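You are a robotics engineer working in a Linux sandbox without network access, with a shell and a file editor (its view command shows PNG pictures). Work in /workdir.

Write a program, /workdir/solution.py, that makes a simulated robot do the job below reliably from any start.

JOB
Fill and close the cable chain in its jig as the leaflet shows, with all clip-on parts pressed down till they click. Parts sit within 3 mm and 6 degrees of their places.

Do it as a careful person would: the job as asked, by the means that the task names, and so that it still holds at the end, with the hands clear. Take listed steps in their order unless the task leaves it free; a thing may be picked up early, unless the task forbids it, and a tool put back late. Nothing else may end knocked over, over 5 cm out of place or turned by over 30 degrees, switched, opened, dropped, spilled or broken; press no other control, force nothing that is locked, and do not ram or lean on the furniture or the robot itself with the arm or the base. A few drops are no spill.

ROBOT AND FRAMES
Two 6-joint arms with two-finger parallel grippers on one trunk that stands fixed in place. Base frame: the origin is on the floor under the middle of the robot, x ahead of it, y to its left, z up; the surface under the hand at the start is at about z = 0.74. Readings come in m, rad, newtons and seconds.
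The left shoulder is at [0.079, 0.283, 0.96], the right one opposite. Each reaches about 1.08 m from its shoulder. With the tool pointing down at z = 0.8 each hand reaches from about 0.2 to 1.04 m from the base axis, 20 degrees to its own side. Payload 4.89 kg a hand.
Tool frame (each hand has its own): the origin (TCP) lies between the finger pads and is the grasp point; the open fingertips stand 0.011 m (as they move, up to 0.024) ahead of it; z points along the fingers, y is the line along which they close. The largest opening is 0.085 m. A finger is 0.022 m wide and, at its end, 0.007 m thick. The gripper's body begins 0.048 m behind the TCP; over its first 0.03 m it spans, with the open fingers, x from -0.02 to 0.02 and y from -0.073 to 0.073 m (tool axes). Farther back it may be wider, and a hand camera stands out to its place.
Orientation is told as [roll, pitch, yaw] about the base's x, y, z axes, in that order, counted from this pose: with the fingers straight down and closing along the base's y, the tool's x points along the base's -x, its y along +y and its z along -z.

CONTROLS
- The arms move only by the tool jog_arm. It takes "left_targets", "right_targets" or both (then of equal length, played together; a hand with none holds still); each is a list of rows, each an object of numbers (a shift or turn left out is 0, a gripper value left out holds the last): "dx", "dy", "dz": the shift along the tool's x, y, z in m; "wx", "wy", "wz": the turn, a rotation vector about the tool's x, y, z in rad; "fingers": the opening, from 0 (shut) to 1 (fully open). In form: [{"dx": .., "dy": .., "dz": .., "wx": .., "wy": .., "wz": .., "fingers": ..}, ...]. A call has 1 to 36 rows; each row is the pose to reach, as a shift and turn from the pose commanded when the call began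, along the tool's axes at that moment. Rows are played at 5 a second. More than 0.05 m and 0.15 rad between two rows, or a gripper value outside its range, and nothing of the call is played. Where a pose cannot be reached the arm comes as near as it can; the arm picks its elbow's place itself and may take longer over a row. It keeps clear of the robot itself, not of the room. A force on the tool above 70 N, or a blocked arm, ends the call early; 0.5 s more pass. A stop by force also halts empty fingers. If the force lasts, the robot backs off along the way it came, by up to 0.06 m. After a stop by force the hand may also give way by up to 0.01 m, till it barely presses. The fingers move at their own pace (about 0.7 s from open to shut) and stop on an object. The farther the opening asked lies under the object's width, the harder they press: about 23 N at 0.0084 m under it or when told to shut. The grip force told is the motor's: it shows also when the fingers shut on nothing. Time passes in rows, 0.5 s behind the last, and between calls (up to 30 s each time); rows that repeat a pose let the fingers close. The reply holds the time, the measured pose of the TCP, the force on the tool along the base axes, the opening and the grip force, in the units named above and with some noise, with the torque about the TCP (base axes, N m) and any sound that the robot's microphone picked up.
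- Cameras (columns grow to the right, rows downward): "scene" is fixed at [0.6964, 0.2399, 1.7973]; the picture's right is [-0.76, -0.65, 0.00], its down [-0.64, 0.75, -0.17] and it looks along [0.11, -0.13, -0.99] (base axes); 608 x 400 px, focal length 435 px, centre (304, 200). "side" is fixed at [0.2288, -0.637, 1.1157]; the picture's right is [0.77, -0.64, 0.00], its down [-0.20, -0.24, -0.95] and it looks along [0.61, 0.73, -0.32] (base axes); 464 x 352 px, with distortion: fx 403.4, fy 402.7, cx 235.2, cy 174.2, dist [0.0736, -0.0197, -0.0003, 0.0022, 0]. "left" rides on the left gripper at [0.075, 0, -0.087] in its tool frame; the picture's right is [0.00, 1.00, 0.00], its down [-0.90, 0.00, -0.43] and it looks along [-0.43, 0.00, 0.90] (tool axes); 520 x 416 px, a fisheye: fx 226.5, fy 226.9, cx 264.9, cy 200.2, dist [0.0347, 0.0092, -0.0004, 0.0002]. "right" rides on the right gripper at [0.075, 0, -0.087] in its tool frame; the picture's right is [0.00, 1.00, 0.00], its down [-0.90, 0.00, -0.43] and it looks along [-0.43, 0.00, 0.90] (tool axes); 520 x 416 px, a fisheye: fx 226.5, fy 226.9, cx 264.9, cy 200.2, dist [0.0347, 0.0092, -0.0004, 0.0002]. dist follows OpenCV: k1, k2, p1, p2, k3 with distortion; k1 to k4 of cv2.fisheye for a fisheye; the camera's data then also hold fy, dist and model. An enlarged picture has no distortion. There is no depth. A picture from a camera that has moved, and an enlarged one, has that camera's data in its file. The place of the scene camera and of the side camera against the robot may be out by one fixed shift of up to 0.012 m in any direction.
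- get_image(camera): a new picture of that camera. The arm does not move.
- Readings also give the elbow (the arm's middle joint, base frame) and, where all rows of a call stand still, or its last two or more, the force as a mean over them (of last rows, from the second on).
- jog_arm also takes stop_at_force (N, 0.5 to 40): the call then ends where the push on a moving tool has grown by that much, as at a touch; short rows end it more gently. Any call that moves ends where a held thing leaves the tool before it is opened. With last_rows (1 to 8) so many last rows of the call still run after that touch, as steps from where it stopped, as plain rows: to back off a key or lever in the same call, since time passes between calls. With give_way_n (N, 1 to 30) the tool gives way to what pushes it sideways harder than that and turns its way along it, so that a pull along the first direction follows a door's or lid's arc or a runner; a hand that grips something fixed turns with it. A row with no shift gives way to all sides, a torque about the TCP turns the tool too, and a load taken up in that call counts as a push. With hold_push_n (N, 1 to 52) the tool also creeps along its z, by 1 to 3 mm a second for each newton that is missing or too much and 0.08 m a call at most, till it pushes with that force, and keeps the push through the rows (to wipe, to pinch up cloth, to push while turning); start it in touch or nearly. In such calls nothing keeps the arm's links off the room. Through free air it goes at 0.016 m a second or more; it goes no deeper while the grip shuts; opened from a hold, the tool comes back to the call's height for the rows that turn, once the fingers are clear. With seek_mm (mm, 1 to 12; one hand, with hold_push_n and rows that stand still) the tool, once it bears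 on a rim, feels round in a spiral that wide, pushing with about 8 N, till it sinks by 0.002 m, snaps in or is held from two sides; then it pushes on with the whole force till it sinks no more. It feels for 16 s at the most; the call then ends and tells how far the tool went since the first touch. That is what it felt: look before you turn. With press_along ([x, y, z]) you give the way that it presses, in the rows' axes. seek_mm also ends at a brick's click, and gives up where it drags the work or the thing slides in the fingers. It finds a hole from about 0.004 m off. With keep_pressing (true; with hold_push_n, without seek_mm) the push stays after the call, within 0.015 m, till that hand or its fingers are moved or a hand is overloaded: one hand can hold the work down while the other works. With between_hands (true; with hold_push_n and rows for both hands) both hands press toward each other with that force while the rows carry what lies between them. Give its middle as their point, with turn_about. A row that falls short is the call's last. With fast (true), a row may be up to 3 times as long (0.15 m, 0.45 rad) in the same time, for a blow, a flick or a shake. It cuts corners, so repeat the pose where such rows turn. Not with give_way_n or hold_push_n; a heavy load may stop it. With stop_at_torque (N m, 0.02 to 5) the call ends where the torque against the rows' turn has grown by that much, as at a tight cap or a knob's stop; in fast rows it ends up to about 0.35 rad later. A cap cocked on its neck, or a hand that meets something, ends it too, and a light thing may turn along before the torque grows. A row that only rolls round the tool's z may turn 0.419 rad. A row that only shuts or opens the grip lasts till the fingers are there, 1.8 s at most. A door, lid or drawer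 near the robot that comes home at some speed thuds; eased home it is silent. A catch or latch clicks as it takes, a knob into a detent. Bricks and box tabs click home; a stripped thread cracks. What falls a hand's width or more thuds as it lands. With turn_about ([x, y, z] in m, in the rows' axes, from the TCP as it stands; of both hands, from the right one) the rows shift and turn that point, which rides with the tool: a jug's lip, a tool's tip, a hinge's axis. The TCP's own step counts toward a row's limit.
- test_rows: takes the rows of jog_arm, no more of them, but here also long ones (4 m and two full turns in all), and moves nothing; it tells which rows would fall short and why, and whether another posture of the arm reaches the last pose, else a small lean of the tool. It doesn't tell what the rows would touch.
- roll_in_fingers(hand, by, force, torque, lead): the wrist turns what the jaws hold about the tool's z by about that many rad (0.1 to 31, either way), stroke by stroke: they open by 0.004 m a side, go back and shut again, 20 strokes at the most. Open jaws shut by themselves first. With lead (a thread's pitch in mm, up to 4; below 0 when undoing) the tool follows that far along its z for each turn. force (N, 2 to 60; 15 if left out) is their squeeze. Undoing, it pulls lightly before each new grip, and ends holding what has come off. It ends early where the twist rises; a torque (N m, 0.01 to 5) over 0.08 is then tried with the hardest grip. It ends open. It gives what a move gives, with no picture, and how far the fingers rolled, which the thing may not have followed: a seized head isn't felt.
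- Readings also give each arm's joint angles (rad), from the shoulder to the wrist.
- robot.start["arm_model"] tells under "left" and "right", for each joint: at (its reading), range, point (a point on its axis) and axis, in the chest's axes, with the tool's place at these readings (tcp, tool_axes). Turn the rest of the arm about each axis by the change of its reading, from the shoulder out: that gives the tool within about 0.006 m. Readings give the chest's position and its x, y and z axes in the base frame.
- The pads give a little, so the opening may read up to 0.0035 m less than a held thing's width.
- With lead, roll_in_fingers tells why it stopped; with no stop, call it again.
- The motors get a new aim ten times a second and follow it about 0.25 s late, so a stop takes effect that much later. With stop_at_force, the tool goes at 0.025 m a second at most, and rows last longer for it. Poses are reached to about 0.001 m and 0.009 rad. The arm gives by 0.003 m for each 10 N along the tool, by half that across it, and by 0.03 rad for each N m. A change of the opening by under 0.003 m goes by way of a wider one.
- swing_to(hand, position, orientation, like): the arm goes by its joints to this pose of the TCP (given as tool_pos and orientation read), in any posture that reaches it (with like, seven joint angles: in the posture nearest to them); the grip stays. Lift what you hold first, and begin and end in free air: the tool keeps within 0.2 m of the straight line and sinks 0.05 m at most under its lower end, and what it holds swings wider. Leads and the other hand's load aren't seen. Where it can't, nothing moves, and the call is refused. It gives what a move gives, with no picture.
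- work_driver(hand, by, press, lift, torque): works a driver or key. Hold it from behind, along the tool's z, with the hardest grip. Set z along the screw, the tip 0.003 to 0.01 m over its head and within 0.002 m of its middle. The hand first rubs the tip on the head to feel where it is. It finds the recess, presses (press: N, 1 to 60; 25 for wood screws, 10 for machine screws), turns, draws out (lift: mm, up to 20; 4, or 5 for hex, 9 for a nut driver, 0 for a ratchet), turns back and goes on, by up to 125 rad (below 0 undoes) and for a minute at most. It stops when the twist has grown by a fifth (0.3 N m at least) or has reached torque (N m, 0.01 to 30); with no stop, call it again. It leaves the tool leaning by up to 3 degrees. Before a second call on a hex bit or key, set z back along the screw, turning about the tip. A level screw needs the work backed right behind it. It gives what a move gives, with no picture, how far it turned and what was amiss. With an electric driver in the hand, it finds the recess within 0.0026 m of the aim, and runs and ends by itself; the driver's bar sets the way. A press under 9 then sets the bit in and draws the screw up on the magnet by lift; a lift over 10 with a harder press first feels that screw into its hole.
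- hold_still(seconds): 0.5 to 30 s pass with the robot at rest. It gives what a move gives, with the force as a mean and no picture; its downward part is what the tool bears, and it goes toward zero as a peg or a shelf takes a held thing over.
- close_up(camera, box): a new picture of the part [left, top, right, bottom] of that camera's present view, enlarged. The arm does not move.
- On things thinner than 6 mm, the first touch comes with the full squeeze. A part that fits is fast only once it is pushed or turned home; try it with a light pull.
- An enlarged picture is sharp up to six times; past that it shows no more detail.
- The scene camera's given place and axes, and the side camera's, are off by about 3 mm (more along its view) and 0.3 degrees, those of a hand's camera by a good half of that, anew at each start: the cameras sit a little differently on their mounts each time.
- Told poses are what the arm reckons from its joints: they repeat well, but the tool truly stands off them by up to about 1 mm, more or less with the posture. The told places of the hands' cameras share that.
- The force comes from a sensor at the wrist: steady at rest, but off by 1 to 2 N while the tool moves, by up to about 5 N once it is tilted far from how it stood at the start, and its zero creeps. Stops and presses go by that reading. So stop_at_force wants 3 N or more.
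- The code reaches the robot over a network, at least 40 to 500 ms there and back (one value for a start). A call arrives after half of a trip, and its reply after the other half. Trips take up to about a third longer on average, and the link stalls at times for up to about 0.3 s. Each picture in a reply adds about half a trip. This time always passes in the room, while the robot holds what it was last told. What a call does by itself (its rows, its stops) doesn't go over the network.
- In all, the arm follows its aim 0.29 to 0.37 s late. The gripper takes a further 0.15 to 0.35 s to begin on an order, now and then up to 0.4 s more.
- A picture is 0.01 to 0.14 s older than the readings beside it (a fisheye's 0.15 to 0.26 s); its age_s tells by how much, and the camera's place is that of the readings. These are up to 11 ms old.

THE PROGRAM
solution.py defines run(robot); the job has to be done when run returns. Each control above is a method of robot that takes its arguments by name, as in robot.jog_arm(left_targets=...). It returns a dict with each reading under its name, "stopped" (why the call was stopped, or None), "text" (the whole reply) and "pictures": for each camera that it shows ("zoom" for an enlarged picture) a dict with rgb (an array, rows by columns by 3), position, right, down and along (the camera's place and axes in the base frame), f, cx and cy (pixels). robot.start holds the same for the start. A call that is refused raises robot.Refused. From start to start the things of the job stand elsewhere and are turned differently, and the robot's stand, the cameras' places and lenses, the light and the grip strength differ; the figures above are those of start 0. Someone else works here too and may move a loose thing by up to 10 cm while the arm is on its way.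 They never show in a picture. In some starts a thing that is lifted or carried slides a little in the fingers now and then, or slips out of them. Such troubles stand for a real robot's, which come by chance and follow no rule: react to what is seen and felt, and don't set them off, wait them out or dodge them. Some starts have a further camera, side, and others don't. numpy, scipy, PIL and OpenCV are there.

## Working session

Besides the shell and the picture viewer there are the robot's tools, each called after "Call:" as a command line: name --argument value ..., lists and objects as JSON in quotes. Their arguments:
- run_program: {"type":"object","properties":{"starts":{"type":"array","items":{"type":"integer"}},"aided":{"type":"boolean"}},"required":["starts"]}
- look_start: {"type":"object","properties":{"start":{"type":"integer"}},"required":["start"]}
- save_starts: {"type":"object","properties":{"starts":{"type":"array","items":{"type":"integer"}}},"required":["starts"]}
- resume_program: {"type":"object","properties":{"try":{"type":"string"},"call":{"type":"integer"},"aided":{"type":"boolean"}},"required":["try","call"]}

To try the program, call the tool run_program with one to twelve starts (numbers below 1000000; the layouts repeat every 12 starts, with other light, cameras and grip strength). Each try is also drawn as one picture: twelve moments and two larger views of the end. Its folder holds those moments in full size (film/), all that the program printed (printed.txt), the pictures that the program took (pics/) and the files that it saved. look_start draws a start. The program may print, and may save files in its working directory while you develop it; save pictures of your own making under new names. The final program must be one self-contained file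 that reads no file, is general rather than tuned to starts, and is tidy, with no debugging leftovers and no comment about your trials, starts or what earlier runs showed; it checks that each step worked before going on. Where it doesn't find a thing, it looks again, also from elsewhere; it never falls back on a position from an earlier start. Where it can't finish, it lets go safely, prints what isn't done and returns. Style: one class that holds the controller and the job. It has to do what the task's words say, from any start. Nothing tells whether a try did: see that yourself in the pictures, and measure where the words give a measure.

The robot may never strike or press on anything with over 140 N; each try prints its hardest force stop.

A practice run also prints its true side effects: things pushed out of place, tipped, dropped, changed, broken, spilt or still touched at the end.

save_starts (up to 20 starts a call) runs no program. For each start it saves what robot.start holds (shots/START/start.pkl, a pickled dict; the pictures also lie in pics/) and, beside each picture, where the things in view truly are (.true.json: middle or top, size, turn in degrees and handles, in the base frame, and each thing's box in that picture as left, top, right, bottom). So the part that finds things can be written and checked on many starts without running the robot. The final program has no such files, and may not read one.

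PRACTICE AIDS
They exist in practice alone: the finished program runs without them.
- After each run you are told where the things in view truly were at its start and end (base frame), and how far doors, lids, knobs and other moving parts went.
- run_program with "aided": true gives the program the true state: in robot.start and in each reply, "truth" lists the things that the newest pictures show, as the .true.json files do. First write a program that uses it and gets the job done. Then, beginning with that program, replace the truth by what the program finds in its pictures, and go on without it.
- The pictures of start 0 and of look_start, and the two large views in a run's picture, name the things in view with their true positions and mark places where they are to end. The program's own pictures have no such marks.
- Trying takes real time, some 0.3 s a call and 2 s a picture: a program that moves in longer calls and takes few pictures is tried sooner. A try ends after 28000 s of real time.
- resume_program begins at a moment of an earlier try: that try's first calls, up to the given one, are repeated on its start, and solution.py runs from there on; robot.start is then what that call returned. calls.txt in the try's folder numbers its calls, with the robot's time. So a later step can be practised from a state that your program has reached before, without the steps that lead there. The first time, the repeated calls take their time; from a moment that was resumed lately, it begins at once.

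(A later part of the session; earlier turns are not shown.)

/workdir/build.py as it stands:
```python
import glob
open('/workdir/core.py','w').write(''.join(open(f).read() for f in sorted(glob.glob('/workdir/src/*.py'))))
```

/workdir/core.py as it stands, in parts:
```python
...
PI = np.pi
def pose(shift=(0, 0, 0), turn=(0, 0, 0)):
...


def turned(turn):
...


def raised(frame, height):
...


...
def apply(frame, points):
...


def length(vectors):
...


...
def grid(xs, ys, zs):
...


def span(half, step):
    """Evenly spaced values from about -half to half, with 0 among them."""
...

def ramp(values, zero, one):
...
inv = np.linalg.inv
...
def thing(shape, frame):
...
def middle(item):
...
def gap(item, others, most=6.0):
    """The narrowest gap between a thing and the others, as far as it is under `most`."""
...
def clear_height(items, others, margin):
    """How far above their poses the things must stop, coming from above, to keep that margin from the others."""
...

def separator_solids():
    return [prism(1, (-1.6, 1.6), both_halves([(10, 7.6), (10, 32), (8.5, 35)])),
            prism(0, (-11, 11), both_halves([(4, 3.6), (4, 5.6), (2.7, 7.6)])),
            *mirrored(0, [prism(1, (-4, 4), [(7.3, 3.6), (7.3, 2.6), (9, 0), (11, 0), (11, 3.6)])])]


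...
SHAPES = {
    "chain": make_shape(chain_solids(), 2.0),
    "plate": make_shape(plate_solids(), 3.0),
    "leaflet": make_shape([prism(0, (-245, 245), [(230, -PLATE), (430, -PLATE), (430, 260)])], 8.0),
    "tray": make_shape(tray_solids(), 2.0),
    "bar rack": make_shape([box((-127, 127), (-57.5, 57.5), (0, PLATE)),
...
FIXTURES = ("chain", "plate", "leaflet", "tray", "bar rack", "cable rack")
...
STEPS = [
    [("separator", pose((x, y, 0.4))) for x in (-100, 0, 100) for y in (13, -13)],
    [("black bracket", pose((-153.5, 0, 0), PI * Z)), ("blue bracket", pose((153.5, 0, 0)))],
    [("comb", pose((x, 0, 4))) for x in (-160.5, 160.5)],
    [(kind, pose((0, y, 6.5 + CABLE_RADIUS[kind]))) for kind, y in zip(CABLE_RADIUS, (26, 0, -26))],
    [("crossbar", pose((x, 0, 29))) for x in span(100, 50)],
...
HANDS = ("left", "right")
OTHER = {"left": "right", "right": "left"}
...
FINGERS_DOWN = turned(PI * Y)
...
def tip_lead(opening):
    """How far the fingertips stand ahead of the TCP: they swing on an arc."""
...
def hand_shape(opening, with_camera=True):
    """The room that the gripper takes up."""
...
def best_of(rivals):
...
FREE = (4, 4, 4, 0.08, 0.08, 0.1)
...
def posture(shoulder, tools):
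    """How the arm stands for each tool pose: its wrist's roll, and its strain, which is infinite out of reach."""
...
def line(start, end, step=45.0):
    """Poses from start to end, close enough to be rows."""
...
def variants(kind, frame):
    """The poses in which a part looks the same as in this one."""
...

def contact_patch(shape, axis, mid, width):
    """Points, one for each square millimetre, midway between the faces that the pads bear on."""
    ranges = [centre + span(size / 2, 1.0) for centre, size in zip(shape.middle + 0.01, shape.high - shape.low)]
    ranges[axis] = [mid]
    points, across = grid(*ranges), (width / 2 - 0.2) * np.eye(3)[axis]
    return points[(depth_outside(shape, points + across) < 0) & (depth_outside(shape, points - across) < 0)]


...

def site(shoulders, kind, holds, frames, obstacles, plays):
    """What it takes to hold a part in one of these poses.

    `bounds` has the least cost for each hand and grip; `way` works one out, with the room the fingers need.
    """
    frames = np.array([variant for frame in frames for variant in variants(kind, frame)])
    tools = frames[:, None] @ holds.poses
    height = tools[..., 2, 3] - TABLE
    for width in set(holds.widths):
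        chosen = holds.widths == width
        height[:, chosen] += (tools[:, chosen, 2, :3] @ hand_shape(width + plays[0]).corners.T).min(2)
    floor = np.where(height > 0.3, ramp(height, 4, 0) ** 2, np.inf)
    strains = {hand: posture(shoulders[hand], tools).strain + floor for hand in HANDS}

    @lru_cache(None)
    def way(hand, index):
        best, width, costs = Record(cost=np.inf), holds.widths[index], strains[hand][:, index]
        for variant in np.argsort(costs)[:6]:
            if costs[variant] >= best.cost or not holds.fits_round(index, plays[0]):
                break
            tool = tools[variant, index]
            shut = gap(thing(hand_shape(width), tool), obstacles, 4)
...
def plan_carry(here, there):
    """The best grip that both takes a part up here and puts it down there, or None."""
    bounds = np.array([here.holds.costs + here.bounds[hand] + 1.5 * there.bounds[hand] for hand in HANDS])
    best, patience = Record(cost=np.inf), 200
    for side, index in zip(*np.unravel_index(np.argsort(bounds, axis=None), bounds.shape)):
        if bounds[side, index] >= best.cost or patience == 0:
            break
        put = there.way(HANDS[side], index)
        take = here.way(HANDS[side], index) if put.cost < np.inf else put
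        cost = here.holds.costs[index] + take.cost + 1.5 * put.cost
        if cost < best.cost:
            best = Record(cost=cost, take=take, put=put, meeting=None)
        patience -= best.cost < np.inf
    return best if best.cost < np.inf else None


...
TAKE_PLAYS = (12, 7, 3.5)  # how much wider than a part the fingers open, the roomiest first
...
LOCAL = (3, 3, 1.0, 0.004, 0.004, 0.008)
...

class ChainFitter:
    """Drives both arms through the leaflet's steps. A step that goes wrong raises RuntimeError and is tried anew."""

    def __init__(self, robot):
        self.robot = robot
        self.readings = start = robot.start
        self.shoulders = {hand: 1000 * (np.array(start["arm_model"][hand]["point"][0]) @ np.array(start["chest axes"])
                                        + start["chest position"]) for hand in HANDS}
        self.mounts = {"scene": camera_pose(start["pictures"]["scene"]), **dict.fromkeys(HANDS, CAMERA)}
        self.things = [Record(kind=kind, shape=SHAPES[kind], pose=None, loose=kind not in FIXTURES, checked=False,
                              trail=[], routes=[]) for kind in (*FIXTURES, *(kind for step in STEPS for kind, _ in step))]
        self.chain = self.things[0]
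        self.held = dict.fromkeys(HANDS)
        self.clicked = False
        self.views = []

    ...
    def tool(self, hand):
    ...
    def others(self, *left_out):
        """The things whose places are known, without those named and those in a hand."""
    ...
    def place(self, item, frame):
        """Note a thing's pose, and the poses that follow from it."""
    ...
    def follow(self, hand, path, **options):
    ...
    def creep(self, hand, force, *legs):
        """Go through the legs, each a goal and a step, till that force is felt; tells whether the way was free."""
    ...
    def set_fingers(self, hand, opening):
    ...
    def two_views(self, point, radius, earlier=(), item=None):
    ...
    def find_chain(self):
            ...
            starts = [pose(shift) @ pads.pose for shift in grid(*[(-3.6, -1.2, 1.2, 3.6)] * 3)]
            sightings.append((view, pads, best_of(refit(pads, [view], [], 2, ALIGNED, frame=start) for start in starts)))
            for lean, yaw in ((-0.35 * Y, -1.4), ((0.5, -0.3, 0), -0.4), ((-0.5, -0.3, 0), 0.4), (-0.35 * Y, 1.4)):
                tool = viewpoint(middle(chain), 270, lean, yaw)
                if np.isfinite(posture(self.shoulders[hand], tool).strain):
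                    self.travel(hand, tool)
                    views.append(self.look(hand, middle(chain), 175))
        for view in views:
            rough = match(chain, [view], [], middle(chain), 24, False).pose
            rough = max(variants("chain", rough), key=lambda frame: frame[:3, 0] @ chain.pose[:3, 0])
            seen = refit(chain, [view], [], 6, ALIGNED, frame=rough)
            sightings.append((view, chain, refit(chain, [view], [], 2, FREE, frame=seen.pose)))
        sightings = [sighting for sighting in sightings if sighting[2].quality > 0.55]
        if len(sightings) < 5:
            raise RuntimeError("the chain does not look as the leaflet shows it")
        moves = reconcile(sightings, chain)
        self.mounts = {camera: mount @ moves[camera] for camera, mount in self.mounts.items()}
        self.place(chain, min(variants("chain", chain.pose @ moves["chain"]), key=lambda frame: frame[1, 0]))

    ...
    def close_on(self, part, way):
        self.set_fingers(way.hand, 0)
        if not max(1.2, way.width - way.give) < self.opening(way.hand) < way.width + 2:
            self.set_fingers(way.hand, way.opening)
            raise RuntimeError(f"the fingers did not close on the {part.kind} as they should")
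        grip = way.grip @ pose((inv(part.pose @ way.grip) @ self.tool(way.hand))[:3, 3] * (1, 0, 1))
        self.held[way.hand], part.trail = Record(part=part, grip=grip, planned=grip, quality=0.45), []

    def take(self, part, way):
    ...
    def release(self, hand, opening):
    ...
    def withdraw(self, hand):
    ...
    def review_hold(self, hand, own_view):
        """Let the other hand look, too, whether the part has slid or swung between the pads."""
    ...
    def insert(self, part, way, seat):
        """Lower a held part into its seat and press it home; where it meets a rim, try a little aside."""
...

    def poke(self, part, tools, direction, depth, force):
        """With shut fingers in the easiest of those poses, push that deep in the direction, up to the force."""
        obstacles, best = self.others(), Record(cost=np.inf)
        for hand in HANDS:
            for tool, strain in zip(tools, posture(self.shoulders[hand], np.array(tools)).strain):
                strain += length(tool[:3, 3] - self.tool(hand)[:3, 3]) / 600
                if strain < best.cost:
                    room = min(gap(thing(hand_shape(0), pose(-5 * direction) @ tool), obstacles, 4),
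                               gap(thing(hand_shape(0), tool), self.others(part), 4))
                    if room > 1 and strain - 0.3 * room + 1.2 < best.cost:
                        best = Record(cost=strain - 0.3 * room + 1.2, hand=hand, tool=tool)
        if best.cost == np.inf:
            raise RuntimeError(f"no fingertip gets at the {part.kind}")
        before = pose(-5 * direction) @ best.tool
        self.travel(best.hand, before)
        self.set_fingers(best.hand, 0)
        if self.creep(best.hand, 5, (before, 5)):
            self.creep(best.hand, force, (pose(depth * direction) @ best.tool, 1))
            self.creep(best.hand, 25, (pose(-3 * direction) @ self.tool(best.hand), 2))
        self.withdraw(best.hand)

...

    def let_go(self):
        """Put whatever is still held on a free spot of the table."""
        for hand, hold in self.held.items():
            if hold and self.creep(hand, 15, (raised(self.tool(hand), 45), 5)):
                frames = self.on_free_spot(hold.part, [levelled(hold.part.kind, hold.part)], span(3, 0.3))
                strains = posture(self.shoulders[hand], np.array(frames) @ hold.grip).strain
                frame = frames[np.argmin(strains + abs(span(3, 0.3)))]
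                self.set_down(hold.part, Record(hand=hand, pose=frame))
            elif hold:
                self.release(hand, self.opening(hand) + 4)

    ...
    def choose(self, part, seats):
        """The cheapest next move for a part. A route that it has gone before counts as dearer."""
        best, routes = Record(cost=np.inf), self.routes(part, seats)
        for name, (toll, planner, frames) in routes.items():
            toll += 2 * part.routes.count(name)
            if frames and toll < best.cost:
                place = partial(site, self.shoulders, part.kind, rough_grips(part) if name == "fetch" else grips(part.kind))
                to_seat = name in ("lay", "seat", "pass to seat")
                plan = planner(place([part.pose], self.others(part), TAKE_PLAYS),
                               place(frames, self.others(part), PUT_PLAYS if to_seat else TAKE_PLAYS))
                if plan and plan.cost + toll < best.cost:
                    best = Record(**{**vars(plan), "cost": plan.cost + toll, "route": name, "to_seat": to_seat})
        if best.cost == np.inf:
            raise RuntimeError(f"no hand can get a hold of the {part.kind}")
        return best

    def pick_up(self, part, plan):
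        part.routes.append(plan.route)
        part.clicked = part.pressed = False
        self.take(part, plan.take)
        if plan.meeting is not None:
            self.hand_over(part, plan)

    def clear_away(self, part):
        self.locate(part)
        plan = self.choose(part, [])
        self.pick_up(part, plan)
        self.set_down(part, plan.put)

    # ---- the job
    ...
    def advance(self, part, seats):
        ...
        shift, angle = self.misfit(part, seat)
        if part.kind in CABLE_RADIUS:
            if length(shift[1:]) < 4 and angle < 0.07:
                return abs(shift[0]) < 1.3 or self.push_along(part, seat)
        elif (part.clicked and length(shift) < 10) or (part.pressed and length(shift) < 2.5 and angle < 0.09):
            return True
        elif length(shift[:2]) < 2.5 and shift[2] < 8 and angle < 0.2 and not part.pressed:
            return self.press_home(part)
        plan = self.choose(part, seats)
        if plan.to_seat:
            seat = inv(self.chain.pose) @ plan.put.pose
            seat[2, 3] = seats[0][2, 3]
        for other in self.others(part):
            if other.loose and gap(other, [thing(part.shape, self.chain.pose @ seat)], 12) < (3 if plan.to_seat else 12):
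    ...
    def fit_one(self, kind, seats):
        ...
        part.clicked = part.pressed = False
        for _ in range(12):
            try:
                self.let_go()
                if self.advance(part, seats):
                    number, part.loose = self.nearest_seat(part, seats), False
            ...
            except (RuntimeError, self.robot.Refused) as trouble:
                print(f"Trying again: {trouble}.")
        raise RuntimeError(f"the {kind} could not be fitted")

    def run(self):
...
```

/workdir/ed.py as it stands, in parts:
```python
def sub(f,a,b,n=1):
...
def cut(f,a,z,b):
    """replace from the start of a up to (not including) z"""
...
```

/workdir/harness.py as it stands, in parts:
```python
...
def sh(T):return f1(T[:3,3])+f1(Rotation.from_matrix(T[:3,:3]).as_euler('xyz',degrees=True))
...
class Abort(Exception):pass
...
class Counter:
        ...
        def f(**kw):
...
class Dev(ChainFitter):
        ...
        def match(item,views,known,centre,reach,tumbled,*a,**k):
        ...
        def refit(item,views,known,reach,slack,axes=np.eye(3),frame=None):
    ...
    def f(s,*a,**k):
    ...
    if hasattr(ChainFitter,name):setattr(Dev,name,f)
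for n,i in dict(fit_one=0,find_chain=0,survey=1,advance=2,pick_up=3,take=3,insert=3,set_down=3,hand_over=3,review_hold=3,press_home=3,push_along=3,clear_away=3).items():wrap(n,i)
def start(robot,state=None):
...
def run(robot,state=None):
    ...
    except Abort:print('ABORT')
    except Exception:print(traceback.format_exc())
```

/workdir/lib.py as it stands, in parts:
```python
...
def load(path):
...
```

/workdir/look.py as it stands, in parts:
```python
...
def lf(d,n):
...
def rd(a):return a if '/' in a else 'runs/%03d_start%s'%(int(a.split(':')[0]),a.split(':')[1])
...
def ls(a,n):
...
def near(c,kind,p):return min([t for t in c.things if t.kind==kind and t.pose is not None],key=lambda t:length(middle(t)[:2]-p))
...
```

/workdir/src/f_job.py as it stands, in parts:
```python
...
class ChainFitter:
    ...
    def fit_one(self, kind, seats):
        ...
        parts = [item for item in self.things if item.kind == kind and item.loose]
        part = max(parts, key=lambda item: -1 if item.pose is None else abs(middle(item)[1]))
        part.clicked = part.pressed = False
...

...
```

```bash
cd /workdir && python - <<'E'
from ed import *
# shunned grips
sub('d','def site(shoulders, kind, holds, frames, obstacles, plays):','def site(shoulders, kind, holds, frames, obstacles, plays, misses=()):')
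sub('d','''    """What it takes to hold a part in one of these poses.
''','''    """What it takes to hold a part in one of these poses. Tool poses like those that missed it count as dearer.
''')
sub('d','''    floor = np.where(height > 0.3, ramp(height, 4, 0) ** 2, np.inf)
    strains = {hand: posture(shoulders[hand], tools).strain + floor for hand in HANDS}
''','''    risk = np.where(height > 0.3, ramp(height, 4, 0) ** 2, np.inf)
    for miss in misses:
        risk += 2 * ramp(length((tools - miss)[..., :3, 3]) + 40 * length((tools - miss)[..., :3, 2]), 25, 5)
    strains = {hand: posture(shoulders[hand], tools).strain + risk for hand in HANDS}
''')
sub('f','place([part.pose], self.others(part), TAKE_PLAYS),','place([part.pose], self.others(part), TAKE_PLAYS, part.misses),')
cut('f','''        self.things = [Record(''','''        self.chain = self.things[0]''','''        kinds = (*FIXTURES, *(kind for step in STEPS for kind, _ in step))
        self.things = [Record(kind=kind, shape=SHAPES[kind], pose=None, loose=kind not in FIXTURES, checked=False,
                              trail=[], routes=[], misses=[]) for kind in kinds]
''')
sub('f','''        if best.cost == np.inf:
            raise RuntimeError(f"no hand can get a hold of the {part.kind}")
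        return best
''','''        return best if best.cost < np.inf else None
''')
sub('f','"""The cheapest next move for a part. A','"""The cheapest next move for a part, or None. A')
sub('f','''        self.take(part, plan.take)
        if plan.meeting''','''        part.misses.append(plan.take.tool)
        self.take(part, plan.take)
        part.misses.clear()
        if plan.meeting''')
sub('f','''        plan = self.choose(part, [])
''','''        plan = self.choose(part, [])
        if not plan:
            return self.nudge(part)
''')
sub('f','''        plan = self.choose(part, seats)
''','''        plan = self.choose(part, seats)
        if not plan:
            return self.nudge(part)
''')
# jam check
sub('f','''        self.set_fingers(way.hand, 0)
        if not max(1.2, way.width - way.give) < self.opening(way.hand) < way.width + 2:
''','''        force = np.array(self.readings[way.hand + "_ft_force"])
        self.set_fingers(way.hand, 0)
        jammed = length((self.readings[way.hand + "_ft_force"] - force)[:2]) > 9 and not self.held[OTHER[way.hand]]
        if jammed or not max(1.2, way.width - way.give) < self.opening(way.hand) < way.width + 2:
''')
# nudge
sub('f','''    def poke(self, part, tools, direction, depth, force):
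        """With shut fingers in the easiest of those poses, push that deep in the direction, up to the force."""
''','''    def poke(self, part, tools, direction, depth, force, drag=None):
        """With shut fingers in the easiest of those poses, push that deep in the direction, up to the force."""
''')
sub('f','''            self.creep(best.hand, 25, (pose(-3 * direction)''','''            if drag is not None:
                touch = self.tool(best.hand)
                self.follow(best.hand, [touch] * 6 + line(touch, pose(drag) @ touch, 1.5), hold_push_n=force)
            self.creep(best.hand, 25, (pose(-3 * direction)''')
sub('f','''    def let_go(self):''','''    def nudge(self, part):
        """Drag a part that no grip gets at with a fingertip, to where it has more room."""
        obstacles = self.others(part)

        def room(move):
            low, high = (gap(thing(part.shape, pose(move + lift * Z) @ part.pose), obstacles, 30) for lift in (1, 15))
            return high + 10 * min(low, 0)

        moves = [apply(turned(yaw * Z), reach * X) for yaw in np.arange(24) * PI / 12 for reach in (8, 16)]
        tools = [pose(middle(part) + shift, yaw * Z) @ FINGERS_DOWN @ pose(-tip_lead(0) * Z)
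                 for shift in grid(span(6, 6), span(6, 6), [0]) for yaw in np.arange(8) * PI / 4]
        tools = [raised(tool, clear_height([thing(hand_shape(0), tool)], [part], 0.01)) for tool in tools]
        self.poke(part, tools, -Z, 5, 4, max(moves, key=room))

    def check_chain(self):
        """Put the chain back between the jig's stops if it has been pulled out."""
        stray, plate = Record(kind="chain", shape=self.chain.shape, pose=self.chain.pose), self.things[1:2]
        views = self.two_views(middle(stray), 190)
        home = refit(stray, views, self.others(self.chain), 3, LOCAL)
        if home.quality > 0.5:
            return
        rough = match(stray, views, plate, middle(stray), 50, False).pose
        found = best_of(refit(stray, views, plate, 6, FREE, frame=rough @ pose(lift * Z, lean * X))
                        for lift in (0, 4, 8) for lean in span(0.1, 0.1))
        if found.quality > home.quality + 0.2:
            hand, stray.pose = HANDS[int(middle(found)[1] < 0)], found.pose
            way = Record(hand=hand, pose=found.pose, grip=CHAIN_GRIP, tool=found.pose @ CHAIN_GRIP, width=8.5,
                         opening=20, depth=12, give=3)
            try:
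                self.take(stray, way)
                self.insert(stray, way, pose())
            finally:
                self.creep(hand, 4, (self.chain.pose @ CHAIN_GRIP if self.held[hand] else self.tool(hand), 2))
                self.release(hand, way.opening)
            self.withdraw(hand)

    def let_go(self):''')
sub('f','''        for _ in range(12):
            try:
                self.let_go()
''','''        troubled = False
        for _ in range(14):
            try:
                self.let_go()
                if troubled:
                    troubled = self.check_chain()
''')
sub('f','''                print(f"Trying again: {trouble}.")
''','''                print(f"Trying again: {trouble}.")
                troubled = True
''')
sub('f','''

class ChainFitter:''','''CHAIN_GRIP = pose((25, -41.25, 30)) @ FINGERS_DOWN @ pose(-tip_lead(8.5) * Z)


class ChainFitter:''')
sub('harness.py',"hand_over=3,","hand_over=3,nudge=3,check_chain=4,")
E
python build.py; cat > fake.py <<'E'
from look import *
def fake(c):
    """kinematic stand-in for offline dry runs"""
    def jog_arm(**k):
        h='left' if 'left_targets' in k else 'right';r=k[h+'_targets'][-1];T=c.tool(h)@pose(1000*np.array([r.get(a,0) for a in('dx','dy','dz')]),[r.get(a,0) for a in('wx','wy','wz')])
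        R=dict(c.readings);R[h+'_tool_pos']=T[:3,3]/1000;R[h+'_orientation']=Rotation.from_matrix((T@FINGERS_DOWN)[:3,:3]).as_euler('xyz');R['stopped']=None;R['text']=''
        if 'fingers' in r:R[h+'_width']=r['fingers']*.085
        print(h,len(k[h+'_targets']),sh(T@FINGERS_DOWN),{a:b for a,b in k.items() if 'targets' not in a});return R
    c.robot.jog_arm=jog_arm;return c
E
cat > t2.py <<'E'
from fake import *
c=fake(ls('15:21',228));p=near(c,'separator',(850,-72));print(sh(p.pose));t=time.time();c.nudge(p);print(time.time()-t)
# review
d=rd('15:20');n=max(int(x.split('/f')[1][:-4]) for x in glob.glob(d+'/v/f*'));f=lf(d,n);c=fake(ls('15:20',36));v=f.views[0];h=v.camera
T=v.hands[HANDS.index(h)].pose;c.follow(h,[T]);c.set_fingers(h,3.2);p=near(c,'separator',(761,153));p.pose=f.pose;g=inv(f.pose)@T;c.held[h]=Record(part=p,grip=g,planned=g,quality=.4)
c.look=lambda *a:v
t=time.time();c.review_hold(h,v);print(time.time()-t,sh(f.pose),sh(p.pose))
E
python t2.py
```

```text
[836.5 -72.7 752.9][94.5 0.0 81.8]
right 7 [853.8 -69.2 843.9][-0.0 -0.0 -0.0] {}
right 2 [853.8 -69.2 843.9][-0.0 -0.0 -0.0] {}
right 13 [853.8 -69.2 786.5][0.0 -0.0 -0.0] {'stop_at_force': 5}
right 12 [853.8 -69.2 776.5][0.0 -0.0 -0.0] {'stop_at_force': 4}
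right 13 [860.7 -65.2 776.5][0.0 -0.0 -0.0] {'hold_push_n': 4}
right 3 [860.7 -65.2 779.5][0.0 -0.0 -0.0] {'stop_at_force': 25}
right 6 [860.7 -65.2 803.5][0.0 -0.0 -0.0] {'stop_at_force': 25}
0.704615592956543
right 2 [856.3 -50.4 868.2][0.1 -2.1 89.7] {}
right 2 [856.3 -50.4 868.2][0.1 -2.1 89.7] {}
left 19 [882.6 148.2 1051.5][-42.9 -3.6 -0.8] {}
0.6767375469207764 [856.2 -48.7 818.8][0.1 -2.8 89.7] [856.3 -47.9 817.2][-0.5 -2.1 89.8]
```

```bash
cd /workdir && cat >> harness.py <<'E'
def resume(robot,*states,parts=1):
    P=['/workdir/runs/%03d_start%s/s/%s.pkl'%(int(a.split(':')[0]),*a.split(':')[1:]) for a in states]
    st=min(P,key=lambda p:abs(pickle.load(open(p,'rb'))['readings']['t']-robot.start['t']))
    f0=Dev.fit_one
    def fit_one(s,*a):
        s.np=getattr(s,'np',0)+1
        if s.np>parts:raise Abort()
        return f0(s,*a)
    Dev.fit_one=fit_one
    run(robot,st)
E
grep -n "part = max(parts" src/f_job.py; python - <<'E'
from ed import *
sub('f','part = max(parts, key=lambda item: -1 if item.pose is None else abs(middle(item)[1]))','part = max(parts, key=lambda item: (len(item.routes), -1 if item.pose is None else abs(middle(item)[1])))')
E
python build.py
cat > solution.py <<'E'
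import sys; sys.path.insert(0,'/workdir')
import harness
def run(robot):harness.resume(robot,'15:21:228',parts=2)
E
```

```text
645:        part = max(parts, key=lambda item: -1 if item.pose is None else abs(middle(item)[1]))
```

Call:
resume_program --try "015_start21" --call 228 --aided true

```text
start 21: the program ran to its end; ended at 804 s after 93 calls; force stops 0; side effects: none; picture: runs/016_start21/film.png
truly, at the start (base frame, m): strain relief comb middle [0.954, 0.218, 0.766], turned -112.0 degrees; strain relief comb middle [0.937, 0.177, 0.766], turned -112.0 degrees; orange cable length middle [0.971, -0.105, 0.763], turned -86.0 degrees; green cable length middle [1.002, -0.102, 0.761], turned -86.0 degrees; grey cable length middle [1.034, -0.1, 0.762], turned -86.0 degrees; separator middle [0.782, 0.322, 0.768], turned -112.0 degrees; separator middle [0.758, 0.263, 0.768], turned -112.0 degrees; separator middle [0.819, 0.307, 0.768], turned -112.0 degrees; separator middle [0.795, 0.248, 0.768], turned -112.0 degrees; separator middle [0.856, 0.292, 0.768], turned -112.0 degrees; separator middle [0.832, 0.233, 0.768], turned -112.0 degrees; black end bracket middle [0.697, -0.064, 0.758], turned -176.0 degrees; blue end bracket middle [0.713, -0.276, 0.758], turned 115.0 degrees; crossbar middle [0.925, -0.323, 0.746], turned 96.0 degrees; crossbar middle [0.725, -0.552, 0.746], turned 160.0 degrees; crossbar middle [0.716, -0.171, 0.746], turned -125.0 degrees
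truly, at the end (base frame, m): strain relief comb middle [0.954, 0.218, 0.766], turned -112.0 degrees; strain relief comb middle [0.937, 0.177, 0.766], turned -112.0 degrees; orange cable length middle [0.971, -0.105, 0.763], turned -86.0 degrees; green cable length middle [1.002, -0.102, 0.761], turned -86.0 degrees; grey cable length middle [1.034, -0.1, 0.762], turned -86.0 degrees; separator middle [0.857, 0.0, 0.766], turned 90.0 degrees; separator middle [0.883, 0.0, 0.766], turned -90.0 degrees; separator middle [0.857, -0.1, 0.766], turned -89.0 degrees; separator middle [0.862, -0.071, 0.751], turned 82.0 degrees; separator middle [0.883, -0.1, 0.766], turned 90.0 degrees; separator middle [0.856, -0.2, 0.766], turned 90.0 degrees; black end bracket middle [0.697, -0.064, 0.758], turned -176.0 degrees; blue end bracket middle [0.713, -0.276, 0.758], turned 115.0 degrees; crossbar middle [0.925, -0.323, 0.746], turned 96.0 degrees; crossbar middle [0.725, -0.552, 0.746], turned 160.0 degrees; crossbar middle [0.716, -0.171, 0.746], turned -125.0 degrees
```

```bash
cd /workdir && d=$(ls -d runs/016*); echo $d; cut -c1-180 $d/log.txt | sed 's/^ *//' | head -70
```

```text
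runs/016_start21
MISFIT separator [0.0 -0.0 0.0] 0.0
MISFIT separator [0.0 0.0 -0.0] 0.0
MISFIT separator [0.0 -0.0 -0.0] 0.0
MISFIT separator [0.0 0.0 0.0] 0.0
fit_one separator  c228 t512 real0 cpu1 MB117
advance separator  c228
match#1 separator q0.82 m140 [836.3 -72.4 752.9][94.5 0.0 81.7] 1s ERR [-0.4 0.0 0.5] yaw 82.0 tilt 95
nudge separator c233
shut w0.0 F[0.3 -0.2 -0.5]
c238 right [847.2 -69.1 779.6][0.0 -0.0 0.0] F[0.2 0.2 0.4] w0.0 {'stop_at_force': 4} FORCE
advance separator  c241
match#2 separator q0.90 m152 [843.8 -69.1 752.8][94.5 -0.0 81.9] 1s ERR [0.1 0.5 0.4] yaw 82.0 tilt 95
nudge separator c246
shut w0.0 F[0.7 0.0 -0.7]
c251 right [855.2 -65.5 779.4][0.0 -0.1 0.0] F[-0.1 0.2 0.3] w0.0 {'stop_at_force': 4} FORCE
advance separator  c254
match#3 separator q0.90 m146 [850.0 -68.7 752.7][94.5 -0.0 82.1] 1s ERR [0.3 -0.1 0.3] yaw 82.0 tilt 95
nudge separator c258
shut w0.0 F[0.7 0.0 -0.3]
c262 right [860.8 -65.5 779.7][-0.1 -0.2 -0.2] F[0.2 0.0 0.4] w0.0 {'stop_at_force': 4} FORCE
advance separator  c265
match#4 separator q0.86 m140 [850.4 -68.5 752.9][94.5 -0.0 81.8] 1s ERR [-0.3 -0.0 0.5] yaw 82.0 tilt 95
nudge separator c269
shut w0.0 F[0.6 -0.2 -0.7]
c273 right [867.4 -64.6 779.7][0.0 0.0 0.2] F[0.7 0.6 0.4] w0.0 {'stop_at_force': 4} FORCE
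advance separator  c276
match#5 separator q0.89 m159 [850.6 -68.8 753.7][96.0 -0.1 82.0] 1s ERR [-0.2 -0.2 0.9] yaw 82.0 tilt 95
nudge separator c280
shut w0.0 F[0.7 0.3 -0.6]
c284 right [868.1 -65.8 779.9][0.3 -0.1 -0.4] F[0.8 0.4 0.0] w0.0 {'stop_at_force': 4} FORCE
advance separator  c287
match#6 separator q0.82 m139 [843.7 -68.7 752.9][94.5 -0.0 82.3] 1s ERR [0.0 -0.1 0.5] yaw 82.0 tilt 95
nudge separator c291
shut w0.0 F[0.4 0.1 -0.7]
c295 right [861.3 -65.2 779.4][0.0 0.2 -0.2] F[0.9 0.1 0.6] w0.0 {'stop_at_force': 4} FORCE
SKIP separator
fit_one separator  c298 t745 real208 cpu73 MB186
advance separator  c298
refit#7 tray q0.54 m3387 [870.2 251.1 740.0][-0.0 0.0 -22.0] moved [-0.5 0.6 -0.0][-0.0 0.0 0.1] 
match#8 separator q0.76 m82 [832.2 232.8 749.8][-0.0 -0.0 68.4] 1s ERR [0.2 -0.2 -0.7] yaw -112.0 tilt 0
pick_up separator seat 2.5 c303
take separator right cost 1.1+0.2 w3.2/15.2 tilt 30 tip[5.3 0.0 30.1] c303
refit#9 separator q0.90 m50 [832.4 232.6 749.9][-0.0 -0.0 68.3] moved [0.2 -0.2 0.0][0.0 -0.0 -0.1] ERR [0.4 -0.4 -0.6] yaw -112.0 tilt 0
shut w3.2 F[-0.3 1.1 0.7]
insert separator right cost 0.8+0.2 w3.2/6.7 tilt 30 tip[5.3 0.0 30.1]  c311
refit#10 separator q0.00 m0 [856.1 -200.3 819.8][0.1 -0.2 -90.3] moved [0.1 0.0 -0.2][-0.0 0.4 0.0] ERR [0.1 0.7 -0.7] yaw 90.0 tilt 0
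review_hold right  c314
refit#11 separator q0.00 m0 [857.3 -201.3 760.5][-0.1 -0.8 -89.9] moved [0.1 0.0 -0.2][-0.0 0.5 0.0] ERR [0.3 -0.1 -0.0] yaw 90.0 tilt 0
refit#12 chain q0.95 m256 [869.5 -100.2 748.9][0.0 -0.2 -90.1] moved [-0.7 0.4 0.6][-0.2 0.0 -0.1] 
c318 right [856.3 -193.6 798.3][-0.2 30.3 89.7] F[0.6 -0.5 0.0] w3.2 {'stop_at_force': 5} heard: snap FORCE
ended at [-0.5 -0.8 -1.2][0.1 -0.3 -0.2] clicked True
refit#13 chain q0.95 m261 [869.6 -100.0 748.9][0.0 -0.2 -90.1] moved [-0.7 0.6 0.5][-0.2 0.0 -0.0] 
refit#14 separator q0.65 m15 [858.1 -199.9 748.8][0.1 -0.0 -90.2] moved [0.9 0.6 0.0][-0.0 -0.1 -0.2] ERR [2.1 0.1 0.3] yaw 90.0 tilt 0
MISFIT separator [-0.0 1.7 -0.8] 0.3
ABORT
```

```bash
cd /workdir && cat > solution.py <<'E'
import sys; sys.path.insert(0,'/workdir')
import harness
a0=harness.Dev.fit_one
def f(s,*a):
    s.check_chain();s.check_chain();return a0(s,*a)
harness.Dev.fit_one=f
def run(robot):harness.resume(robot,'15:12:167',parts=1)
E
```

```text
(no output)
```

Call:
resume_program --try "015_start12" --call 167 --aided true

```text
start 12: the program ran to its end; ended at 400 s after 6 calls; force stops 0; side effects: none; picture: runs/017_start12/film.png
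truly, at the start (base frame, m): strain relief comb middle [0.933, 0.405, 0.766], turned -91.0 degrees; strain relief comb middle [0.932, 0.361, 0.766], turned -91.0 degrees; orange cable length middle [0.984, 0.13, 0.763], turned -96.0 degrees; green cable length middle [1.016, 0.126, 0.761], turned -96.0 degrees; grey cable length middle [1.048, 0.123, 0.762], turned -96.0 degrees; separator middle [0.736, 0.442, 0.768], turned -91.0 degrees; separator middle [0.734, 0.378, 0.768], turned -91.0 degrees; separator middle [0.776, 0.441, 0.768], turned -91.0 degrees; separator middle [0.774, 0.377, 0.768], turned -91.0 degrees; separator middle [0.816, 0.44, 0.768], turned -91.0 degrees; separator middle [0.814, 0.376, 0.768], turned -91.0 degrees; black end bracket middle [0.726, 0.162, 0.758], turned -108.0 degrees; blue end bracket middle [0.701, 0.054, 0.758], turned -113.0 degrees; crossbar middle [0.696, -0.2, 0.758], turned 0.0 degrees; crossbar middle [1.006, -0.145, 0.746], turned 146.0 degrees; crossbar middle [0.889, -0.128, 0.746], turned 88.0 degrees
truly, at the end (base frame, m): strain relief comb middle [0.933, 0.405, 0.766], turned -91.0 degrees; strain relief comb middle [0.932, 0.361, 0.766], turned -91.0 degrees; orange cable length middle [0.984, 0.13, 0.763], turned -96.0 degrees; green cable length middle [1.016, 0.126, 0.761], turned -96.0 degrees; grey cable length middle [1.048, 0.123, 0.762], turned -96.0 degrees; separator middle [0.855, -0.014, 0.771], turned 82.0 degrees; separator middle [0.721, 0.406, 0.751], turned 111.0 degrees; separator middle [0.762, 0.431, 0.756], turned -102.0 degrees; separator middle [0.881, -0.018, 0.772], turned -98.0 degrees; separator middle [0.891, 0.147, 0.755], turned 5.0 degrees; separator middle [0.814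, 0.376, 0.768], turned -91.0 degrees; black end bracket middle [0.726, 0.162, 0.758], turned -108.0 degrees; blue end bracket middle [0.701, 0.054, 0.758], turned -113.0 degrees; crossbar middle [0.696, -0.2, 0.758], turned 0.0 degrees; crossbar middle [1.006, -0.145, 0.746], turned 146.0 degrees; crossbar middle [0.889, -0.128, 0.746], turned 88.0 degrees
```

```bash
cd /workdir && d=$(ls -d runs/017*); echo $d; cut -c1-160 $d/log.txt | sed 's/^ *//' | awk '/refit/{n++; if(n>3)next} !/refit/{n=0} {print}' | head -70
```

```text
runs/017_start12
MISFIT separator [0.0 -0.0 0.0] 0.0
MISFIT separator [0.0 0.0 0.0] 0.0
check_chain c167
refit#1 chain q0.29 m-1991 [869.5 99.6 749.1][-0.2 -0.1 -90.5] moved [-0.6 -0.1 0.9][-0.1 0.3 -0.4] 
match#2 chain q0.46 m1174 [881.3 83.0 748.0][-0.0 0.0 81.8] 1s 
refit#3 chain q0.85 m3141 [883.7 82.8 752.7][-4.7 0.6 81.8] moved [2.9 -0.1 4.7][-0.4 1.1 -0.1] 
refit#4 chain q0.85 m3140 [883.7 82.8 752.7][-4.7 0.6 81.8] moved [0.8 0.2 4.6][-1.2 -4.5 -0.0] 
refit#5 chain q0.85 m3141 [883.7 82.8 752.7][-4.7 0.6 81.8] moved [-1.3 0.5 4.7][-2.0 -10.2 -0.0] 
Traceback (most recent call last):
File "/workdir/harness.py", line 113, in run
try:start(robot,state).run()
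~~~~~~~~~~~~~~~~~~~~~~^^
File "/workdir/harness.py", line 75, in run
return super().run()
~~~~~~~~~~~^^
File "/workdir/core.py", line 1669, in run
del step[self.fit_one(kind, [seat for other, seat in step if other == kind])]
~~~~~~~~~~~~^^^^^^^^^^^^^^^^^^^^^^^^^^^^^^^^^^^^^^^^^^^^^^^^^^^^^^^
File "/workdir/harness.py", line 123, in fit_one
return f0(s,*a)
File "solution.py", line 5, in f
s.check_chain();s.check_chain();return a0(s,*a)
~~~~~~~~~~~~~^^
File "/workdir/harness.py", line 100, in f
try:r=getattr(ChainFitter,name)(s,*a,**k)
~~~~~~~~~~~~~~~~~~~~~~~~~^^^^^^^^^^
File "/workdir/core.py", line 1506, in check_chain
self.take(stray, way)
~~~~~~~~~^^^^^^^^^^^^
File "/workdir/harness.py", line 99, in f
print(' '*ind+name,*map(d,a),f"c{s.robot.n} t{s.readings['t']:.0f} real{time.time()-s.t0:.0f} cpu{time.process_time():.0f} MB{resource.getrusage(0).ru_maxrs
~~~~~^^^^^^^^^^^^^^^^^^^^^^^^^^^^^^^^^^^^^^^^^^^^^^^^^^^^^^^^^^^^^^^^^^^^^^^^^^^^^^^^^^^^^^^^^^^^^^^^^^^^^^^^^^^^^^^^^^^^^^^^^^^^^^^^^^^^^^^^^^^^^^^^^^^^^^^
File "/workdir/harness.py", line 87, in d
if hasattr(x,'opening'):return f"{x.hand} cost {x.cost:.1f}+{x.hold:.1f} w{x.width}/{x.opening} tilt {np.degrees(np.arccos(min(1,-x.tool[2,2]))):.0f} tip{f1
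^^^^^^
AttributeError: 'types.SimpleNamespace' object has no attribute 'cost'
```

```bash
cd /workdir && python - <<'E'
from ed import *
sub('f','''            rough = match(chain, [view], [], middle(chain), 24, False).pose
            rough = max(variants("chain", rough), key=lambda frame: frame[:3, 0] @ chain.pose[:3, 0])
''','''            rough = same_way(chain, match(chain, [view], [], middle(chain), 24, False).pose)
''')
sub('f','rough = match(stray, views, plate, middle(stray), 50, False).pose','rough = same_way(stray, match(stray, views, plate, middle(stray), 50, False).pose)')
sub('d','''def contact_patch(''','''def same_way(item, frame):
    """Of the poses that look like this one, that which points the way the thing does."""
    return max(variants(item.kind, frame), key=lambda variant: variant[:3, 0] @ item.pose[:3, 0])


def contact_patch(''')
sub('harness.py',"if hasattr(x,'opening'):return","if hasattr(x,'hold'):return")
sub('harness.py',"print(traceback.format_exc())","print('Traceback',traceback.format_exc(limit=-2))")
E
python build.py
```

```text
(no output)
```

Call:
resume_program --try "015_start12" --call 167 --aided true

```text
start 12: the program ran to its end; ended at 907 s after 225 calls; force stops 0; side effects: fill chain was pushed out of place; picture: runs/018_start12/film.png
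truly, at the start (base frame, m): strain relief comb middle [0.933, 0.405, 0.766], turned -91.0 degrees; strain relief comb middle [0.932, 0.361, 0.766], turned -91.0 degrees; orange cable length middle [0.984, 0.13, 0.763], turned -96.0 degrees; green cable length middle [1.016, 0.126, 0.761], turned -96.0 degrees; grey cable length middle [1.048, 0.123, 0.762], turned -96.0 degrees; separator middle [0.736, 0.442, 0.768], turned -91.0 degrees; separator middle [0.734, 0.378, 0.768], turned -91.0 degrees; separator middle [0.776, 0.441, 0.768], turned -91.0 degrees; separator middle [0.774, 0.377, 0.768], turned -91.0 degrees; separator middle [0.816, 0.44, 0.768], turned -91.0 degrees; separator middle [0.814, 0.376, 0.768], turned -91.0 degrees; black end bracket middle [0.726, 0.162, 0.758], turned -108.0 degrees; blue end bracket middle [0.701, 0.054, 0.758], turned -113.0 degrees; crossbar middle [0.696, -0.2, 0.758], turned 0.0 degrees; crossbar middle [1.006, -0.145, 0.746], turned 146.0 degrees; crossbar middle [0.889, -0.128, 0.746], turned 88.0 degrees
truly, at the end (base frame, m): strain relief comb middle [0.933, 0.405, 0.766], turned -91.0 degrees; strain relief comb middle [0.932, 0.361, 0.766], turned -91.0 degrees; orange cable length middle [0.984, 0.13, 0.763], turned -96.0 degrees; green cable length middle [1.016, 0.126, 0.761], turned -96.0 degrees; grey cable length middle [1.048, 0.123, 0.762], turned -96.0 degrees; separator middle [0.893, -0.141, 0.77], turned 163.0 degrees; separator middle [0.721, 0.406, 0.751], turned 111.0 degrees; separator middle [0.762, 0.431, 0.756], turned -102.0 degrees; separator middle [0.9, -0.116, 0.769], turned -17.0 degrees; separator middle [0.869, 0.144, 0.751], turned 59.0 degrees; separator middle [0.814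, 0.376, 0.768], turned -91.0 degrees; black end bracket middle [0.726, 0.162, 0.758], turned -108.0 degrees; blue end bracket middle [0.701, 0.054, 0.758], turned -113.0 degrees; crossbar middle [0.697, -0.203, 0.758], turned -5.0 degrees; crossbar middle [1.006, -0.145, 0.746], turned 146.0 degrees; crossbar middle [0.892, -0.139, 0.746], turned 88.0 degrees
/workdir/harness.py:31: UserWarning: Gimbal lock detected. Setting third angle to zero since it is not possible to uniquely determine all angles.
  s.note('match',item,views,known,r,dict(centre=centre,reach=reach,tumbled=tumbled,frame=item.pose),f'{time.process_time()-t:.0f}s');return r
```

```bash
cd /workdir && d=$(ls -d runs/018*); echo $d; cut -c1-150 $d/log.txt | sed 's/^ *//' | awk '/refit/{n++; if(n>3)next} !/refit/{n=0} {print}' | tail -n +9 | head -50
```

```text
runs/018_start12
take chain  c171
refit#12 chain q0.82 m554 [883.7 82.0 752.4][4.7 -0.7 -98.2] moved [-0.5 -0.2 0.1][-0.1 0.1 0.0] 
shut w8.2 F[0.9 -0.7 0.6]
insert chain   c178
refit#13 chain q0.88 m653 [870.6 99.7 820.5][0.5 -0.2 -90.0] moved [0.0 0.1 -0.0][-0.3 -0.1 -0.1] 
refit#14 chain q0.90 m655 [869.9 99.7 800.6][0.1 0.0 -90.0] moved [0.0 0.2 -0.1][-0.3 -0.1 -0.1] 
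refit#15 chain q0.25 m-375 [870.9 97.8 748.6][0.1 -0.0 -90.2] moved [0.7 -2.0 0.5][-0.0 -0.0 -0.1] 
c184 left [828.8 74.7 803.5][-0.2 0.3 -90.1] F[0.0 0.2 -0.1] w8.2 {'stop_at_force': 5} FORCE
c185 left [829.2 74.5 802.2][0.0 0.6 -90.1] F[0.2 -0.5 2.1] w8.2 {'stop_at_force': 12} FORCE
ended at [-0.0 0.6 1.4][0.3 0.5 0.1] clicked False
check_chain c188
refit#16 chain q0.91 m3238 [870.8 100.1 751.3][0.7 1.2 -90.3] moved [0.4 -0.1 3.2][1.2 -0.7 -0.3] 
fit_one separator  c192 t443 real74 cpu5 MB149
advance separator  c192
match#17 separator q0.51 m28 [889.6 168.6 745.1][94.5 0.0 2.8] 4s ERR [-0.5 0.1 -7.2] yaw 3.0 tilt 95
match#18 separator q0.75 m113 [889.2 167.9 755.8][94.5 0.0 2.4] 2s ERR [-1.1 -0.5 3.4] yaw 3.0 tilt 95
pick_up separator fetch 19.9 c200
take separator left cost 0.0+2.8 w37.0/49.0 tilt 0 tip[0.0 -2.2 17.1] c200
refit#19 separator q0.57 m20 [888.3 167.4 755.7][94.5 -0.0 2.5] moved [-0.9 -0.5 -0.0][-0.0 -0.0 0.1] ERR [-2.0 -1.0 3.3] yaw 3.0 tilt 95
shut w20.7 F[-0.6 5.0 5.8]
set_down separator left cost 0.1+2.8 w37.0/49.0 tilt 0 tip[0.0 -2.2 17.1] c207
c208 left [888.9 151.0 844.4][-0.4 0.1 0.1] F[0.7 0.4 -0.7] w0.0  stopped in row 6 (left hand): the held thing left the tool; the commanded pose
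Trying again: the separator slipped out of the fingers.
check_chain c208
refit#20 chain q0.89 m3215 [869.3 94.3 751.8][1.6 0.0 -89.9] moved [-1.4 -5.5 3.7][0.0 -1.6 0.1] 
advance separator  c212
match#21 separator q0.77 m98 [895.2 163.6 750.8][94.5 -0.0 -7.4] 5s ERR [1.0 -0.7 -1.6] yaw -7.0 tilt 95
match#22 separator q0.52 m78 [895.1 163.9 751.5][94.5 -0.0 -7.2] 2s ERR [1.0 -0.4 -0.9] yaw -7.0 tilt 95
match#23 separator q0.50 m25 [896.4 196.5 750.3][86.0 -29.6 -87.5] 5s ERR?
match#24 separator q0.48 m18 [896.3 197.0 750.1][86.0 -29.3 -88.6] 2s ERR?
survey  True  c228 t525 real198 cpu35 MB378
match#25 separator q0.73 m25 [756.7 130.1 775.0][180.0 -0.0 102.5] 0s ERR?
match#26 separator q0.37 m-4 [597.7 88.6 775.0][-180.0 0.0 89.9] 0s ERR?
match#27 separator q0.33 m2 [589.9 267.7 744.4][94.5 0.0 1.5] 0s ERR?
match#28 separator q0.32 m1 [590.7 449.2 744.4][94.5 0.0 1.3] 0s ERR?
match#29 black bracket q0.84 m721 [725.8 161.9 740.0][0.0 -0.0 71.4] 1s ERR [-0.2 -0.1 0.3] yaw -108.0 tilt 0
match#30 separator q0.39 m12 [770.5 154.3 744.2][94.5 0.0 -30.1] 2s ERR?
survey  True  c238 t542 real226 cpu40 MB378
match#31 separator q0.37 m-5 [597.7 85.8 775.0][-180.0 -0.0 89.9] 0s ERR?
match#32 separator q0.45 m16 [687.0 180.9 744.4][94.5 0.0 -31.5] 0s ERR?
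match#33 separator q0.51 m13 [981.5 232.6 751.0][-8.2 90.0 78.2] 0s ERR?
match#34 separator q0.31 m-0 [589.8 254.7 744.4][94.5 0.0 1.7] 0s ERR?
refit#35 cable rack q0.48 m-490 [1015.4 125.7 740.0][0.0 0.0 85.1] moved [-1.3 -0.4 -0.0][-0.0 -0.0 0.8] 
refit#36 orange cable q0.97 m534 [983.6 129.1 763.0][-0.0 0.0 84.3] moved [-1.2 0.1 -0.0][-0.0 0.0 0.1] ERR [-0.4 -0.9 -0.0] yaw -96.0 tilt 0
refit#37 green cable q0.98 m461 [1016.0 125.9 761.0][0.0 0.0 84.5] moved [-0.7 0.1 -0.0][-0.0 0.0 0.3] ERR [-0.0 -0.1 -0.0] yaw -96.0 tilt 0
match#38 separator q0.52 m26 [968.5 221.9 775.0][164.0 -7.7 90.8] 2s ERR?
survey  True  c248 t561 real254 cpu45 MB378
match#39 separator q0.37 m-5 [597.6 95.6 775.0][-180.0 0.0 89.9] 0s ERR?
match#40 separator q0.46 m17 [687.4 179.9 744.4][94.5 0.0 -34.5] 0s ERR?
match#41 separator q0.32 m0 [589.5 252.9 744.4][94.5 0.0 1.9] 0s ERR?
```

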